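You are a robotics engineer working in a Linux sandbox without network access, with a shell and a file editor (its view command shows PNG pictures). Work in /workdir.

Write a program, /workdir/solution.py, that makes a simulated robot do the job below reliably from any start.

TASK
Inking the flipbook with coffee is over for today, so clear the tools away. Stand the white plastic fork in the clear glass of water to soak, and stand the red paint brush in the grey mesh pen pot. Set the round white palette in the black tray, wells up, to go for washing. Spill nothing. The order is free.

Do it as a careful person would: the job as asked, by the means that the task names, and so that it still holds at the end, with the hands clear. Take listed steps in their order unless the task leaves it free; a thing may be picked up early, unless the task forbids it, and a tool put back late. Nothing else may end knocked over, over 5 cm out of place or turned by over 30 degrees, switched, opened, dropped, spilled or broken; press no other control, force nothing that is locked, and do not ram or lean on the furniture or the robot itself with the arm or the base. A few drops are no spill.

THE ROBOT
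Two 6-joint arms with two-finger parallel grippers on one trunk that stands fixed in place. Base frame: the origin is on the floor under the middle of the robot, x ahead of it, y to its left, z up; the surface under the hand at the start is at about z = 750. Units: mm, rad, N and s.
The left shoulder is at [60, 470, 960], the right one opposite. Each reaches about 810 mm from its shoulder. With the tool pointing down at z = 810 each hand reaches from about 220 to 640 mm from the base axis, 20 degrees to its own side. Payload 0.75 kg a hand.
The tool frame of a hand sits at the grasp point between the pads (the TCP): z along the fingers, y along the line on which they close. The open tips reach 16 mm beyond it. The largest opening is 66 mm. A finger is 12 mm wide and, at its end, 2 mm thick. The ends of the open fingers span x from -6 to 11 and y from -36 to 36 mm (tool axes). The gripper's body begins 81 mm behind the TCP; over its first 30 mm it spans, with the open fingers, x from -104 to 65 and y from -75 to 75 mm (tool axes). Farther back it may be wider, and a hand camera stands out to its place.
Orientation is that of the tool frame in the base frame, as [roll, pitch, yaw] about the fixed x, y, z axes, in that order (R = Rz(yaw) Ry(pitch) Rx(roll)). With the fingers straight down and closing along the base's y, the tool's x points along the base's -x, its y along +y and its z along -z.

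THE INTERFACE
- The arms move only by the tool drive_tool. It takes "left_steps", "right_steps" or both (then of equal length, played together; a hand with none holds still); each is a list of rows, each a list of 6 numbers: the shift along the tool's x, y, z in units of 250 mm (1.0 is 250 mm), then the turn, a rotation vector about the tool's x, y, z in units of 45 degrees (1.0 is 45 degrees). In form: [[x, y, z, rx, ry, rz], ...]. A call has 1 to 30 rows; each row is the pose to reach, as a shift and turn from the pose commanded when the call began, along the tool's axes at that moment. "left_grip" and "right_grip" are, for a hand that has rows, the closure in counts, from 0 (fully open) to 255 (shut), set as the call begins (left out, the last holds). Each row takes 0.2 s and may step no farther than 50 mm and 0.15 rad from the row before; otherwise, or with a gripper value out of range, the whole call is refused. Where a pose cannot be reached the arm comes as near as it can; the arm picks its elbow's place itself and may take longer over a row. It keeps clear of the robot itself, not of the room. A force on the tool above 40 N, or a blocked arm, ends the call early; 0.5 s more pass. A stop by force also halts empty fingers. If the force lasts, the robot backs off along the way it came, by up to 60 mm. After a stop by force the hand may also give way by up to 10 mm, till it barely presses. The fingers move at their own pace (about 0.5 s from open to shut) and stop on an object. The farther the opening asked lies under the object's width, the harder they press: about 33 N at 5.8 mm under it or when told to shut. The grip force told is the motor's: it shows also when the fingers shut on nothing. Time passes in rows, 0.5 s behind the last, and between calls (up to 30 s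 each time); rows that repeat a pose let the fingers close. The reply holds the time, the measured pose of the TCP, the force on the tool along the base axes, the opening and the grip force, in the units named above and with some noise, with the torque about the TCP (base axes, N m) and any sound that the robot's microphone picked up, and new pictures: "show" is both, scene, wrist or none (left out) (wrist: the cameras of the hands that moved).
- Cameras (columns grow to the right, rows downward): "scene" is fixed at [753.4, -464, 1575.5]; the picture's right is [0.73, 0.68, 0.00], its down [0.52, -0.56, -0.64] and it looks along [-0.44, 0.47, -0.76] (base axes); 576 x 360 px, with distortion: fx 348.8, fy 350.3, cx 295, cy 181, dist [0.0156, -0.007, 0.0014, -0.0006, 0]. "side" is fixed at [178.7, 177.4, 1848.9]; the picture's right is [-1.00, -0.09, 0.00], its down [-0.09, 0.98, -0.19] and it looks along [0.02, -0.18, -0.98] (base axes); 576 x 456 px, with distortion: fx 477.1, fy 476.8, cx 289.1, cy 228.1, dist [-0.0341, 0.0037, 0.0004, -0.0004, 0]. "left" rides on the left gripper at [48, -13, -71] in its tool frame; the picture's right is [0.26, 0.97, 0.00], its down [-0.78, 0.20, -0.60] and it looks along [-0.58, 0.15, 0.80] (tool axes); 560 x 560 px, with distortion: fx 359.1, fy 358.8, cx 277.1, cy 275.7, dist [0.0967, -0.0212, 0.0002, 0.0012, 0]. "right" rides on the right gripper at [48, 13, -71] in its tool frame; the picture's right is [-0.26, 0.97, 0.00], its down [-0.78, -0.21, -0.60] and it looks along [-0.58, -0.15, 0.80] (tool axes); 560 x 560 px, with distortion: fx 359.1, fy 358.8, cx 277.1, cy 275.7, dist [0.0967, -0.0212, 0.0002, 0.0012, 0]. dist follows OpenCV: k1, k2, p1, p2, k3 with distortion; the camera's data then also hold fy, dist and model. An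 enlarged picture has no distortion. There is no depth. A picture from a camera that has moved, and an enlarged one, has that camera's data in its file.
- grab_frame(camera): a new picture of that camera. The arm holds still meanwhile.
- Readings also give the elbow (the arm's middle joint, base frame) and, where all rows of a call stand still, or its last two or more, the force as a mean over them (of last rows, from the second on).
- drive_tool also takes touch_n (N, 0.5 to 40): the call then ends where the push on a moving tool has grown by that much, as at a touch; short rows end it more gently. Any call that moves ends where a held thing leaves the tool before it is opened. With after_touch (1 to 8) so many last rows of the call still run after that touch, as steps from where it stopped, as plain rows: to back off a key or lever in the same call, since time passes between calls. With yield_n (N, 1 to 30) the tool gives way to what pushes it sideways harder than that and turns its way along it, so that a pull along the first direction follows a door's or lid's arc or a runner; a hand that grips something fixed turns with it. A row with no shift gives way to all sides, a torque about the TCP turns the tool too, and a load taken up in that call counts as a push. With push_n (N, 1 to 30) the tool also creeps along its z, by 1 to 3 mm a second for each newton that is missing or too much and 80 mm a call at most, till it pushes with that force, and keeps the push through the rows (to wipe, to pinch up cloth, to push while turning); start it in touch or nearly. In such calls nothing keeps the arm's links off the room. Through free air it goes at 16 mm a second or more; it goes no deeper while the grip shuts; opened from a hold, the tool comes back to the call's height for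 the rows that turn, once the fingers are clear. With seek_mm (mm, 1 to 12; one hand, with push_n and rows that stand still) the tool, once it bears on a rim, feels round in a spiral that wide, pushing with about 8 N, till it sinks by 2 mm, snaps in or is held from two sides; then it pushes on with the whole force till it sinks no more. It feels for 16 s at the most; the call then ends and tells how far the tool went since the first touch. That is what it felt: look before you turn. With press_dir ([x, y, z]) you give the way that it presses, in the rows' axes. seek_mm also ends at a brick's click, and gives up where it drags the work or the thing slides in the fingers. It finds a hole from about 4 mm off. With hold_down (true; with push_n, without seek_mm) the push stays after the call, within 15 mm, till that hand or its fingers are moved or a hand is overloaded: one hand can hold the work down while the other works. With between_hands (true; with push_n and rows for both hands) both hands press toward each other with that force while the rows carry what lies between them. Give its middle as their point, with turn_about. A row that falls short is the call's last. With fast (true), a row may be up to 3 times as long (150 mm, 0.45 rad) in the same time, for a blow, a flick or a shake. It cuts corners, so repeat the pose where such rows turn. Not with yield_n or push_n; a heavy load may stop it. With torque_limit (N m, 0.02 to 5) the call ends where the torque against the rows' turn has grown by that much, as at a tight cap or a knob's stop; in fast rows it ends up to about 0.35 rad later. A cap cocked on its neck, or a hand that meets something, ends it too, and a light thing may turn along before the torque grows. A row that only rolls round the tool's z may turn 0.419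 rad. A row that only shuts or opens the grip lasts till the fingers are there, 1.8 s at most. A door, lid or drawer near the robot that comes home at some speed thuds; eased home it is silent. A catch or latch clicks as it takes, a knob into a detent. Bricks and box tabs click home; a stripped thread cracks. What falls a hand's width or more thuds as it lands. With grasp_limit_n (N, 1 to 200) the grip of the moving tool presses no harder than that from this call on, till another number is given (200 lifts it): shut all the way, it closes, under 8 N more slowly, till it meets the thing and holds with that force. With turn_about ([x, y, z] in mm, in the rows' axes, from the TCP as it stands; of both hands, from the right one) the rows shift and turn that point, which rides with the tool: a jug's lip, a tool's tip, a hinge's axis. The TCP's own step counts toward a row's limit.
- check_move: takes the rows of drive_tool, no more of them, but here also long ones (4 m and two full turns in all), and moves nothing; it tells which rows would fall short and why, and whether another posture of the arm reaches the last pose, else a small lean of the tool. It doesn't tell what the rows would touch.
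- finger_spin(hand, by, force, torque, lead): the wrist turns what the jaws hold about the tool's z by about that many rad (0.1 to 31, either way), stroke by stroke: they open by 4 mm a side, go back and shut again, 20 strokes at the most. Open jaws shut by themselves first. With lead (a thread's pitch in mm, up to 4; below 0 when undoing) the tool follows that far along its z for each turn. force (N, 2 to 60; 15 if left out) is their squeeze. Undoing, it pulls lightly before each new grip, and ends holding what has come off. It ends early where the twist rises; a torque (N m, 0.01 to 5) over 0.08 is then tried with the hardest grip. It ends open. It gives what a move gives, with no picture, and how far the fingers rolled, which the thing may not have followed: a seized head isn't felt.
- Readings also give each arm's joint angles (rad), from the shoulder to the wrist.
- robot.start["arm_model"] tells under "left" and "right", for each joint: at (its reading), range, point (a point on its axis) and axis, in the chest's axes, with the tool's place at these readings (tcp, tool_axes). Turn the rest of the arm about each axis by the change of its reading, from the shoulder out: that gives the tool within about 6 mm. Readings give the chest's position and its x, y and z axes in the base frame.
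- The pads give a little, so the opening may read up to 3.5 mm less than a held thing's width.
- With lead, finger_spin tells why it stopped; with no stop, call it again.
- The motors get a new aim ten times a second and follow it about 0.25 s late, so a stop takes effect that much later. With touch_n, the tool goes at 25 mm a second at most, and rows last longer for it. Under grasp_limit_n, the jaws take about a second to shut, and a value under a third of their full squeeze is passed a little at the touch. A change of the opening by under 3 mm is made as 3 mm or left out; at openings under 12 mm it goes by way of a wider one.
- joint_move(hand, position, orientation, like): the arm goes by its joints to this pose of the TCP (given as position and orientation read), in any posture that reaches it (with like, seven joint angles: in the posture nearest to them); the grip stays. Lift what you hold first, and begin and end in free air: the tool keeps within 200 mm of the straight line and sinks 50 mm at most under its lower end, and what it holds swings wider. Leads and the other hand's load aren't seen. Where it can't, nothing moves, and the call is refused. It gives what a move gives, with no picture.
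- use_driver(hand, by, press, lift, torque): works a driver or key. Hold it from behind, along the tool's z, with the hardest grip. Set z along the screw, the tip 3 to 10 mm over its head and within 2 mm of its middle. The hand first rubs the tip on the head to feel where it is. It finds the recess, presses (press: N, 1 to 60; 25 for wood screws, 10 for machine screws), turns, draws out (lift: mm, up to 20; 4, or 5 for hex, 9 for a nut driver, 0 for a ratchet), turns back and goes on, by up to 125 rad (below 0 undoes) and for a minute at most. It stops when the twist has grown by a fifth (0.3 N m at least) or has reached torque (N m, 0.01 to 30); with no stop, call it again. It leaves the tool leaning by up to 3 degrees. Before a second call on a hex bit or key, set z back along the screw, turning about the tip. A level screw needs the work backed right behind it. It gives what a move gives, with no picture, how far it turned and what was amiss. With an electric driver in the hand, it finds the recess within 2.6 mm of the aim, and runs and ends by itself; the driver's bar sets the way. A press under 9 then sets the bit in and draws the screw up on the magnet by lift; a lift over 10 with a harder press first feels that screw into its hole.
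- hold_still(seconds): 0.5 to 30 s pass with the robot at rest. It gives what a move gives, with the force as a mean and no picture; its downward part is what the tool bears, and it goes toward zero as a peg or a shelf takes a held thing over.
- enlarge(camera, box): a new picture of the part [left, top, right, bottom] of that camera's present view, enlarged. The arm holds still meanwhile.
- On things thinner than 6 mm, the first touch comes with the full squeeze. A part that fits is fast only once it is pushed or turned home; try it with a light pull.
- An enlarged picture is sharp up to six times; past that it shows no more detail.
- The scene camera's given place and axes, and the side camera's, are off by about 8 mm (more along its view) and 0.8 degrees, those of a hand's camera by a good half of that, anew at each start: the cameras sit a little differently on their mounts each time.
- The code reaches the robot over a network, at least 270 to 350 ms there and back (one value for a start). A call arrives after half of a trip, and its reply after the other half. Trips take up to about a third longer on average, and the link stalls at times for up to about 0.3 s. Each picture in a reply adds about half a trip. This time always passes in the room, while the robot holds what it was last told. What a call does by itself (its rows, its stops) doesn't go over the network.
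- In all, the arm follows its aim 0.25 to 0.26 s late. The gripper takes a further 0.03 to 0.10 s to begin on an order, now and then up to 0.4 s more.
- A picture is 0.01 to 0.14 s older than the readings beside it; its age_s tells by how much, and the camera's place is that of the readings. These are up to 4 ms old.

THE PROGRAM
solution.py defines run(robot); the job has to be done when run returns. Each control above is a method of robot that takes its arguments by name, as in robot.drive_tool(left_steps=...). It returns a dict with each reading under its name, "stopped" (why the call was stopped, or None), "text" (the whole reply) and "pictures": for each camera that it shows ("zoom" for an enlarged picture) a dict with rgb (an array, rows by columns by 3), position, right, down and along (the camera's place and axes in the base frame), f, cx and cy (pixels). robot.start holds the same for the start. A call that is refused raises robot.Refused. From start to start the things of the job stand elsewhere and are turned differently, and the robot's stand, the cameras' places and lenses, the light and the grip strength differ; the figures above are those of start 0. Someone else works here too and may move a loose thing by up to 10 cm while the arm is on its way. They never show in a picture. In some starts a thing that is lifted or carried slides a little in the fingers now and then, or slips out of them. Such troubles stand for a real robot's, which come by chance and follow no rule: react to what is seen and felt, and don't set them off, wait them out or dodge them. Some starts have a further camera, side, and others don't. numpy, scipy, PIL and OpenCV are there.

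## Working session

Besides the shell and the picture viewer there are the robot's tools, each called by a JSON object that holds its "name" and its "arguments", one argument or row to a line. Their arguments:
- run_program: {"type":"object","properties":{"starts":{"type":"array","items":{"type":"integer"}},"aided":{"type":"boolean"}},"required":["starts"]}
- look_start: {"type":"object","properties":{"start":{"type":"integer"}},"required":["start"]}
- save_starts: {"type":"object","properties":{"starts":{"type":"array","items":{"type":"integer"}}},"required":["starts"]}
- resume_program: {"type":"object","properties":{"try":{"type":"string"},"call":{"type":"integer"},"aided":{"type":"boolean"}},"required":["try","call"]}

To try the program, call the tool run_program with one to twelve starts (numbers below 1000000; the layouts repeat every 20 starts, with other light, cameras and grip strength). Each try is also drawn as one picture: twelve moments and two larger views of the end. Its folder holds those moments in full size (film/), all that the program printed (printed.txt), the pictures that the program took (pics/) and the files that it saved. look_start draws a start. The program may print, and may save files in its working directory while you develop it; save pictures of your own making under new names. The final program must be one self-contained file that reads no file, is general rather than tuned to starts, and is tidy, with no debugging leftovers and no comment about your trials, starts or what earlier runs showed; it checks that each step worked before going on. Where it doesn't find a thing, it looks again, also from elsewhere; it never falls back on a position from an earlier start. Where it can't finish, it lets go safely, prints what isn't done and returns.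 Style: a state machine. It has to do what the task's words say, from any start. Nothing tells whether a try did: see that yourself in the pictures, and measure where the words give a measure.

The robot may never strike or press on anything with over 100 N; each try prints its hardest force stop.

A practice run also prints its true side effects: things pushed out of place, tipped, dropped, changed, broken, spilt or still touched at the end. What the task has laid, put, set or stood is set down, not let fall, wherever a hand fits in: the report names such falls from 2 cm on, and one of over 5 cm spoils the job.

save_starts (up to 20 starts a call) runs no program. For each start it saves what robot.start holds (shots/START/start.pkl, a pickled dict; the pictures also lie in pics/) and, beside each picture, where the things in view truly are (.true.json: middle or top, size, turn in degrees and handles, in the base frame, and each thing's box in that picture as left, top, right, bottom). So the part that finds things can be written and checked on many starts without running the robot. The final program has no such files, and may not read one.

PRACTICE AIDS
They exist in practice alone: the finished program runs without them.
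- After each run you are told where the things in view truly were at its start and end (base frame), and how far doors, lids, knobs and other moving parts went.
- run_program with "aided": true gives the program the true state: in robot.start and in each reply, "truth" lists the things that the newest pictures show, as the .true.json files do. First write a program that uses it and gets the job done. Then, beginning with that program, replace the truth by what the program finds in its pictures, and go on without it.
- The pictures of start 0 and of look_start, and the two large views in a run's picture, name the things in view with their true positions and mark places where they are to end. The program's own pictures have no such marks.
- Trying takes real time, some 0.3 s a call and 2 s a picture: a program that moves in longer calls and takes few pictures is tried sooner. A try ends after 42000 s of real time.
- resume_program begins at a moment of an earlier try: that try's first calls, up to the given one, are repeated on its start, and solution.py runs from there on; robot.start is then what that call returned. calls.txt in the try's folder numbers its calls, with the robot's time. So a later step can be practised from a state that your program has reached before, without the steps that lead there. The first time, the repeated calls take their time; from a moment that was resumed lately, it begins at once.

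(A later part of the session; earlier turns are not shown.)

```bash
cd /workdir && cat src/50_job.py
```

```text
# ---------------------------------------------------------------- the job

class Job:
    """The state machine. Each state is a method that returns the next one."""

    ATTEMPTS = 12  # for each thing
    MISHAPS = 40  # in all
    HOVER = 32.0  # the height from which the hand feels its way down

    def __init__(self, robot):
        self.arms = [Arm(robot, side) for side in SIDES]
        self.desk = Desk()
        self.eyes = Eyes(robot, self.arms, self.desk)
        self.done, self.unchecked = set(), set()
        self.attempts = dict.fromkeys(HOMES, 0)
        self.looks = {name: [] for name in SHAPES}
        self.arm = self.arms[1]
        self.plan = self.goal = self.origin = None
        self.views = []  # those that showed the palette on its perch
        self.calibrated = False
        self.failed = []

    def run(self):
        state = self.survey
        while state and len(self.failed) < self.MISHAPS + 8:
            try:
                state = state()
            except Exception as trouble:  # whatever it was, the hand has to be made safe
                print(f"In '{state.__name__}': {trouble}.")
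                self.failed.append(state)
                state = self.recover
        self.report()

    # ------------------------------------------------------------ states

    def survey(self):
        """Get the arms out of the way and look over the whole table."""
        self.park(*self.arms)
        views = self.eyes.fixed()
        self.eyes.update(views, self.lying())
        self.eyes.find_paper(views)
        return self.choose if self.calibrated else self.calibrate

    def calibrate(self):
        """Learn where each hand's camera sits, and by the palette's outline how far each arm is off its readings."""
        for arm in self.arms:
            for yaw in (0.0, -0.4, 0.4):
                self.travel(arm, np.array([310.0, 0.9 * arm.kin.shoulder[1], 1080.0]), hand_axes(yaw, np.radians(50)))
                if self.eyes.set_mount(arm):
                    break
        for _ in range(3):
            sights = [sight for arm in self.arms[::-1] for sight in self.palette_sights(arm)]
            if not sights:
                break
            errors, middle, misfit = fit_errors(sights, self.desk.places["palette"][:2])
            if misfit < 4.0:
                for arm, own in zip(self.arms, errors):
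                    arm.kin, self.eyes.mounts[arm] = corrected(arm.model, self.eyes.mounts[arm], own)
                self.desk.places["palette"] = np.append(middle, TABLE)
                break
        self.calibrated = True
        return self.choose

    def choose(self):
        """Make sure of where everything is, then take on one of the open jobs."""
        for name in self.eyes.sure | self.done:
            self.looks[name].clear()
        if self.unsure():
            return self.search
        self.desk.explored = True
        if {"palette", "tray"} <= self.eyes.sure and self.in_tray():
            self.done.add("palette")
        names = [name for name in self.open_jobs() if {name, HOMES[name]} <= self.eyes.sure]
        if not names:
            return self.review if self.unchecked else self.finish
        name, plan = next_plan(self.desk, self.arms, names)
        self.attempts[name] += 1
        if plan.hold is None:
            self.attempts[name] += 3
            self.eyes.sure -= {name, HOMES[name]}
            return self.choose
        self.plan = plan
        return self.approach

    def search(self):
        """Look for a thing: where it is thought to be, all over from the room's cameras, and where little was seen."""
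        name = self.unsure()[0]
        looks = self.looks[name]
        if name == "palette" and name in self.eyes.lost and (self.desk.perch or len(looks) % 8 == 0):
            return self.examine
        if len(looks) % 4 == 1:
            self.survey()
        if name in self.desk.places and (not looks or len(looks) % 2):
            self.look(self.arms, self.desk.places[name], 380.0 if name == "tray" else 290.0, looks)
        else:
            self.look(self.arms, self.eyes.hiding_place(name), 380.0, looks)
        if name in STICKS and name not in self.eyes.sure and len(looks) == 2 and self.in_place(name):
            self.done.add(name)
        return self.choose

    def examine(self):
        """See how the palette lies after a mishap: it may have caught on the tray's rim or on a cup."""
        self.park(*self.arms)
        spot, looks = self.desk.places["palette"], []
        far = [view.moved(-self.eyes.error(camera, "palette"))
               for camera, view in self.eyes.fixed(spot - 220, spot + 220).items()]
        self.desk.perch = rough_perch(far, spot, 150.0)
        self.views = [self.eyes.wrist(self.aim(self.arms, self.desk.perch.place, 320.0, looks)) for _ in range(3)]
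        self.desk.perch = fine_perch(self.views, rough_perch(far + self.views, self.desk.perch.place, 80.0))
        self.looks["palette"].append(looks[-1])
        if self.desk.perch:
            self.desk.places["palette"] = np.append(self.desk.perch.place[:2], TABLE)
            if self.desk.perch.top > TABLE + 25:
                return self.rescue
        self.desk.perch = None
        self.eyes.update({self.arm.side: self.views[-1]}, self.lying())
        return self.choose

    def rescue(self):
        """Take the palette from its perch by sight alone, since it would not bear a push, and turn it level."""
        self.attempts["palette"] += 1
        plan = plan_rescue(self.desk, self.arms)
        if plan.hold is None:
            self.attempts["palette"] += 3
            return self.choose
        self.plan, arm, hold, twist = plan, plan.arm, plan.hold, plan.twist
        self.park(*(other for other in self.arms if other is not arm))
        self.travel(arm, *hold.at_perch(self.desk.perch, twist, 45.0))
        arm.grip(hold.opening)
        perch = fine_perch(self.views + [self.eyes.wrist(arm)], self.desk.perch)
        if not perch or np.linalg.norm(perch.place - self.desk.perch.place) > 20.0:
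            raise Trouble("the palette is not under the hand")
        arm.settle(*hold.at_perch(perch, twist, 26.0), 8.0)
        arm.glide(*hold.at_perch(perch, twist, hold.LIFT + 1.0), 3.0, free=False)
        self.take()
        self.desk.perch = None
        arm.glide(*hold.off_perch(perch, twist), 5.0)
        self.check_grip()
        return self.carry_palette

    def approach(self):
        """Look at the thing from above, then come down to just over it and line up."""
        arm, hold, name = self.plan.arm, self.plan.hold, self.plan.hold.name
        before = self.desk.places[name]
        near = arm.solve(*hold.at_thing(self.desk, self.plan.twist))[0]
        if name not in self.look([arm], before, 250.0, [], near)[1]:
            self.eyes.sure.discard(name)
        cost, twist = hold.pick(self.desk, arm)
        if self.unsure() or np.linalg.norm(self.desk.places[name] - before) > 12.0 or not np.isfinite(cost):
            return self.choose
        arm.grip(hold.opening)
        place, axes = hold.at_thing(self.desk, twist)
        self.travel(arm, arm.within_reach(place + 75 * UP, axes), axes)
        for _ in range(4):
            if not self.eyes.pinpoint(name, self.eyes.wrist(arm), 34.0 if self.plan.relay else 20.0):
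                raise Trouble(f"the {name} is not under the hand")
            place, axes = hold.at_thing(self.desk, twist)
            if np.linalg.norm(place + self.HOVER * UP - arm.place) < 8.0:
                break
            arm.glide(arm.within_reach(np.append(place[:2], arm.place[2]), axes), axes)
            arm.settle(place + self.HOVER * UP, axes, 10.0)
        self.goal = place, axes
        return self.grasp

    def grasp(self):
        """Feel for the table, shut the fingers and lift."""
        arm, hold = self.plan.arm, self.plan.hold
        place, axes = self.goal
        rise = arm.touch_down(place, axes)
        if rise is None or hold.name == "palette" and rise > 9.0:
            raise Trouble("the fingers did not come down on the table")
        arm.glide(place + (rise + hold.LIFT) * UP, axes, free=False)
        self.take()
        arm.glide(place + self.HOVER * UP, axes, 5.0)
        self.check_grip()
        if self.plan.relay:
            return self.lay_aside
        return self.carry_palette if hold.name == "palette" else self.gauge

    def gauge(self):
        """Show the stick upright to the scene camera, and allow for any swing between the pads till none is left."""
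        arm, hold, tried = self.plan.arm, self.plan.hold, []
        arm.load = (hold.sweep(),)
        while len(tried) < 4 and (pose := hold.on_show(self.desk, arm, *self.eyes.backdrop(arm), tried)):
            tried.append(pose[0])
            self.travel(arm, *pose)
            self.check_grip()
            swing = self.eyes.swing(arm, hold)
            if swing is None:
                continue
            if abs(swing) < np.radians(8):
                break
            hold = hold.swung(swing)
            if arm.width < LOOSE:
                break
        self.plan, arm.load = self.plan._replace(hold=hold), (hold.points,)
        return self.carry_stick

    def carry_stick(self):
        """Bring the stick over its cup, and make sure that the cup is still there."""
        arm, hold, cup = self.plan.arm, self.plan.hold, HOMES[self.plan.hold.name]
        loose = arm.width < LOOSE
        cost, (place, axes) = hold.drop(self.desk, arm, arm.q, loose)
        if not np.isfinite(cost):
            raise Trouble(f"found no way into the {cup}")
        self.travel(arm, place + 120 * UP, axes)
        arm.settle(place + 120 * UP, axes)
        self.check_grip()
        if arm.width < LOOSE and not loose:
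            return self.gauge
        self.goal = place, axes
        return self.stand if self.eyes.unmoved(cup, 160.0) else self.find_cup

    def find_cup(self):
        """Look for the cup again, with the stick in hand."""
        arm, cup = self.plan.arm, HOMES[self.plan.hold.name]
        if len(self.looks[cup]) > 3:
            raise Trouble(f"the {cup} is not where it was")
        self.look([arm], self.desk.places[cup] + 50 * UP, 280.0, self.looks[cup])
        return self.gauge if cup in self.eyes.sure else self.find_cup

    def stand(self):
        """Lower the stick until it stands on the cup's floor, let go and draw back."""
        arm, hold, cup = self.plan.arm, self.plan.hold, HOMES[self.plan.hold.name]
        place, axes = self.goal
        arm.glide(place + 25 * UP, axes, 8.0)
        if not self.eyes.unmoved(cup, 160.0):
            arm.glide(place + 120 * UP, axes, 8.0)
            return self.find_cup
        place = place + (arm.touch_down(place, axes, 13.0, 2.0) or 0.0) * UP
        arm.glide(place, axes, free=False)
        arm.grip(hold.opening)
        arm.load = ()
        self.desk.standing[hold.name] = hold.at_rest(np.arctan2(-axes[0, 1], axes[1, 1]))
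        arm.glide(place + hold.way_out(axes), axes, 8.0)
        return self.check

    def carry_palette(self):
        """Bring the palette over the tray, level all the way, and make sure that the tray is still there."""
        arm, hold = self.plan.arm, self.plan.hold
        cost, (place, axes) = hold.drop(self.desk, arm, arm.q)
        if not np.isfinite(cost):
            raise Trouble("found no way into the tray")
        self.travel(arm, arm.within_reach(place + 95 * UP, axes), axes)
        self.check_grip()
        if not self.eyes.unmoved("tray", 290.0):
            raise Trouble("the tray is not under the hand")
        self.goal = place, axes
        return self.set_down

    def lay_aside(self):
        """Carry what is in the hand to the free spot from which its job is easiest."""
        arm, hold = self.plan.arm, self.plan.hold
        cost, pose = set_aside(self.desk, arm, hold, *onward_costs(self.desk, self.arms, hold.name, self.origin), arm.q)
        back = hold.on_table(self.origin, self.desk.yaws[hold.name], self.plan.twist)
        self.goal = pose if np.isfinite(cost) else back
        self.travel(arm, self.goal[0] + self.HOVER * UP, self.goal[1])
        return self.set_down

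    def set_down(self):
        """Lower what is in the hand until it rests, let go and lift the hand."""
        arm, hold = self.plan.arm, self.plan.hold
        place, axes = self.goal
        place = place + hold.LIFT * UP
        place = place + (arm.touch_down(place, axes) or 0.0) * UP
        arm.glide(place, axes, free=False)
        self.release()
        arm.glide(place + self.HOVER * UP, axes, 6.0)
        return self.check if hold.name == "palette" and self.in_tray() else self.choose

    def check(self):
        """See whether the thing has ended up where it belongs."""
        name = self.plan.hold.name
        if self.in_place(name):
            self.done.add(name)
        else:
            print(f"The {name} is not in the {HOMES[name]}.")
        return self.choose

    def review(self):
        """See whether what was put away earlier is still in its place."""
        name = self.unchecked.pop()
        if not self.in_place(name):
            self.done.discard(name)
        return self.choose

    def recover(self):
        """Lay down what is still held; else open the hand and lift it clear."""
        arm = self.arm
        stuck = self.failed[-1] == self.set_down or self.failed[-3:] == [self.lay_aside] * 3
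        if arm.load and arm.width > EMPTY and not stuck:
            return self.lay_aside
        if arm.load:
            self.release()
            self.eyes.lose(self.plan.hold.name)
        elif self.failed[-1] in (self.approach, self.grasp, self.rescue):
            arm.grip(self.plan.hold.opening)
            self.eyes.lose(self.plan.hold.name)
        if arm.place[2] < TABLE + 60 or self.failed[-1] == self.rescue:
            arm.glide(arm.within_reach(arm.place + 35 * UP, arm.axes), step=8.0)
        return self.choose if self.calibrated else self.survey

    def finish(self):
        self.park(*self.arms)

    # ------------------------------------------------------------ helpers

    def open_jobs(self):
        return [name for name in HOMES
                if name not in self.done and self.attempts[name] < self.ATTEMPTS and len(self.failed) < self.MISHAPS]

    def lying(self):
        """The things that should be on the table or in the tray."""
        aloft = [self.plan.hold.name] if self.arm.load else ["palette"] if self.desk.perch else []
        return [name for name in SHAPES if name not in aloft and name not in self.desk.standing]

    def unsure(self):
        """What has to be looked for before the work goes on."""
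        jobs = self.open_jobs()
        needed = jobs + [HOMES[job] for job in jobs]
        limits = {name: 20 if name in needed else 2 if name in self.desk.places else 8 for name in SHAPES}
        return [name for name in SHAPES
                if jobs and name not in self.eyes.sure | self.done and len(self.looks[name]) < limits[name]]

    def check_grip(self):
        low, high = self.plan.hold.widths
        if not low < self.plan.arm.width < high:
            raise Trouble(f"the {self.plan.hold.name} is not held well")

    def take(self):
        """Shut the hand, and note what it holds."""
        arm, hold = self.plan.arm, self.plan.hold
        self.unchecked = set(self.done)
        arm.grip(0.0)
        self.check_grip()
        arm.load, self.origin = (hold.points,), self.desk.places.pop(hold.name)
        self.looks[hold.name].clear()

    def release(self):
        """Open the hand, and note where what it held should be now."""
        arm, hold = self.plan.arm, self.plan.hold
        arm.grip(hold.opening)
        points = carried(hold.points, arm.place, arm.axes)
        self.desk.places[hold.name] = np.append(points[:, :2].mean(0), TABLE)
        if hold.name in STICKS:
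            self.desk.yaws[hold.name] = np.arctan2(*(points[0] - points[-1])[1::-1]) + hold.reverse
        self.eyes.sure.discard(hold.name)
        arm.load = ()

    def travel(self, arm, place, axes):
        self.arm = arm
        for path in route(self.desk, arm, place, axes, level=bool(arm.load) and self.plan.hold.name == "palette"):
            arm.swing(path, 0.08 if arm.load else 0.11)

    def park(self, *arms):
        for arm in arms:
            place = np.array([260.0, arm.kin.shoulder[1], 1080.0])
            if np.linalg.norm(arm.place - place) > 30.0:
                self.travel(arm, place, hand_axes(0.0))

    def aim(self, arms, target, distance, looks, near=None):
        """Bring the camera of the best suited of these arms to bear on a target; its pose is added to `looks`."""
        arm = self.arm if self.arm in arms else arms[0]
        for distance in distance * np.array([1.0, 1.2, 0.85, 1.5]):
            poses = {arm: viewpoint(self.desk, arm, target, self.eyes.sight(arm), distance,
                                    arm.q if near is None else near, looks) for arm in arms}
            best = min(poses, key=lambda arm: poses[arm][0])
            if np.isfinite(poses[best][0]):
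                arm = best
                self.park(*(other for other in self.arms if other is not arm))
                self.travel(arm, *poses[arm][1])
                break
        if not arm.load and arm.width < WIDE_OPEN - 5:
            arm.grip(WIDE_OPEN)
        looks.append((arm.place, arm.axes))
        return arm

    def look(self, arms, target, distance, looks, near=None):
        """Look at a spot from a hand. Returns the view and what it showed well."""
        arm = self.aim(arms, target, distance, looks, near)
        view = self.eyes.wrist(arm)
        return view, self.eyes.update({arm.side: view}, self.lying())

    def palette_sights(self, arm):
        """Four views of the palette from this hand, turned differently each time."""
        sights, looks = [], []
        while len(sights) < 4 and len(looks) < (8 if sights else 18):
            known = "palette" in self.desk.places and (sights or len(looks) < 3 or len(looks) % 2)
            self.aim([arm], self.desk.places["palette"] if known else self.eyes.hiding_place("palette"), 320.0, looks)
            view = self.eyes.wrist(arm)
            for sight in SHAPES["palette"].search(view, *AREA)[:1]:
                outline = palette_outline(view, np.array([sight.x, sight.y]))
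                if sight.match > 0.7 * SHAPES["palette"].least:
                    self.desk.places["palette"], self.desk.yaws["palette"] = np.array([sight.x, sight.y, TABLE]), 0.0
                    if len(outline) > 70:
                        sights.append((arm, arm.q, view.seen_from(arm), outline))
        return sights

    def in_tray(self):
        return self.desk.outside_tray(self.desk.places["palette"]) < -65.0

    def in_place(self, name):
        """Whether a thing is seen where it belongs, looking up to three times from different sides."""
        home, looks = HOMES[name], []
        while len(looks) < 3 and home in self.desk.places:
            target = self.desk.places[name] if name == "palette" else self.desk.places[home] + 50 * UP
            view, seen = self.look(self.arms, target, 270.0, looks)
            if name in STICKS and home in seen and (line := self.eyes.standing(name, view)):
                self.desk.standing[name] = line
                self.desk.places.pop(name, None)
                return True
            if name in seen:
                return name == "palette" and self.in_tray()
        self.desk.standing.pop(name, None)
        self.eyes.lose(name)
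        return False

    def report(self):
        for name, home in HOMES.items():
            if name in self.done:
                print(f"The {name} is in the {home}.")
            else:
                print(f"Not done: the {name} has not been put in the {home}.")


def run(robot):
    Job(robot).run()
```

```bash
cd /workdir && cut -c1-170 runs/031_start111/calls.txt | sed -n 60,131p | tr '\n' ';'; echo; ls runs/031_start111/pics | grep png | tr '\n' ' '; echo; cat src/10_arm.py | sed -n 1,400p | grep -n "Trouble" 
```

```text
60 249.7 s drive_tool;61 250.0 s grab_frame;62 251.6 s drive_tool;63 253.6 s drive_tool;64 254.0 s grab_frame;65 255.9 s drive_tool;66 257.4 s drive_tool;67 258.7 s drive_tool;68 259.9 s drive_tool;69 261.3 s drive_tool;70 262.7 s drive_tool;71 264.0 s drive_tool;72 265.2 s drive_tool;73 267.1 s drive_tool;74 269.6 s drive_tool;75 271.9 s drive_tool;76 278.7 s drive_tool;77 284.4 s drive_tool;78 285.8 s drive_tool;79 286.2 s enlarge;80 286.7 s enlarge;81 287.3 s enlarge;82 287.8 s enlarge;83 288.5 s enlarge;84 289.0 s enlarge;85 289.5 s enlarge;86 290.0 s enlarge;87 295.1 s drive_tool;88 296.6 s drive_tool;89 298.0 s drive_tool;90 299.3 s drive_tool;91 300.6 s drive_tool;92 301.8 s drive_tool;93 303.1 s drive_tool;94 304.3 s drive_tool;95 305.6 s drive_tool;96 307.5 s drive_tool;97 309.7 s drive_tool;98 314.6 s drive_tool;99 314.9 s grab_frame;100 324.7 s drive_tool;101 325.1 s grab_frame;102 330.5 s drive_tool;103 335.0 s drive_tool;104 335.4 s grab_frame;105 337.0 s drive_tool;106 339.1 s drive_tool;107 339.6 s grab_frame;108 341.6 s drive_tool;109 343.1 s drive_tool;110 344.4 s drive_tool;111 345.6 s drive_tool;112 346.8 s drive_tool;113 348.0 s drive_tool;114 349.3 s drive_tool;115 350.6 s drive_tool;116 352.4 s drive_tool;117 354.9 s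 drive_tool;118 355.3 s grab_frame;119 357.0 s drive_tool;120 358.9 s drive_tool;121 360.9 s drive_tool;122 365.0 s drive_tool;123 367.0 s drive_tool;124 367.3 s grab_frame;125 373.7 s drive_tool;126 374.1 s grab_frame;127 381.1 s drive_tool;128 385.4 s drive_tool;129 385.7 s grab_frame;130 388.1 s drive_tool;131 390.2 s drive_tool;
000_left.png 000_right.png 000_scene.png 000_side.png 007_zoom.png 008_zoom.png 009_zoom.png 010_zoom.png 011_zoom.png 012_zoom.png 013_zoom.png 015_zoom.png 018_left.png 021_right.png 028_right.png 033_right.png 038_right.png 042_right.png 049_left.png 053_left.png 057_left.png 060_left.png 062_left.png 068_right.png 070_right.png 075_left.png 079_left.png 084_left.png 087_left.png 104_zoom.png 105_zoom.png 106_zoom.png 107_zoom.png 108_zoom.png 109_zoom.png 110_zoom.png 111_zoom.png 126_left.png 128_left.png 132_left.png 135_left.png 147_scene.png 153_left.png 155_left.png 159_left.png 162_left.png 174_scene.png 178_zoom.png 179_scene.png 182_zoom.png 187_zoom.png 188_zoom.png 191_zoom.png 192_zoom.png 205_left.png 211_right.png 214_right.png 220_right.png 232_scene.png 236_zoom.png 240_zoom.png 241_zoom.png 242_zoom.png 245_zoom.png 246_zoom.png 247_zoom.png 260_right.png 266_left.png 271_right.png 
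25:class Trouble(Exception):
207:                raise Trouble(f"the {self.side} arm stopped: {reply['stopped']}")
```

```bash
cd /workdir && cat dev/grid.py; cat runs/031_start111/solution.py | diff - solution.py && echo same
```

```text
import sys,numpy as np,cv2,os
out=sys.argv[1]; cols=int(sys.argv[2]); sc=float(sys.argv[3])
ims=[]
for f in sys.argv[4:]:
    im=cv2.imread(f)
    if sc!=1: im=cv2.resize(im,None,fx=sc,fy=sc,interpolation=cv2.INTER_AREA)
    cv2.putText(im,os.path.basename(f)[:-4],(5,16),0,0.5,(0,255,0),1)
    ims.append(im)
H=max(i.shape[0] for i in ims);W=max(i.shape[1] for i in ims)
rows=(len(ims)+cols-1)//cols
M=np.zeros((H*rows,W*cols,3),np.uint8)
for k,im in enumerate(ims):
    M[k//cols*H:k//cols*H+im.shape[0],k%cols*W:k%cols*W+im.shape[1]]=im
cv2.imwrite(out,M)
same
```

```bash
cd /workdir && P=runs/031_start111/pics && python dev/grid.py /tmp/g111.png 4 0.55 $P/128_left.png $P/135_left.png $P/147_scene.png $P/153_left.png $P/155_left.png $P/162_left.png $P/174_scene.png $P/178_zoom.png $P/182_zoom.png $P/191_zoom.png $P/205_left.png $P/271_right.png
```

```text
(no output)
```

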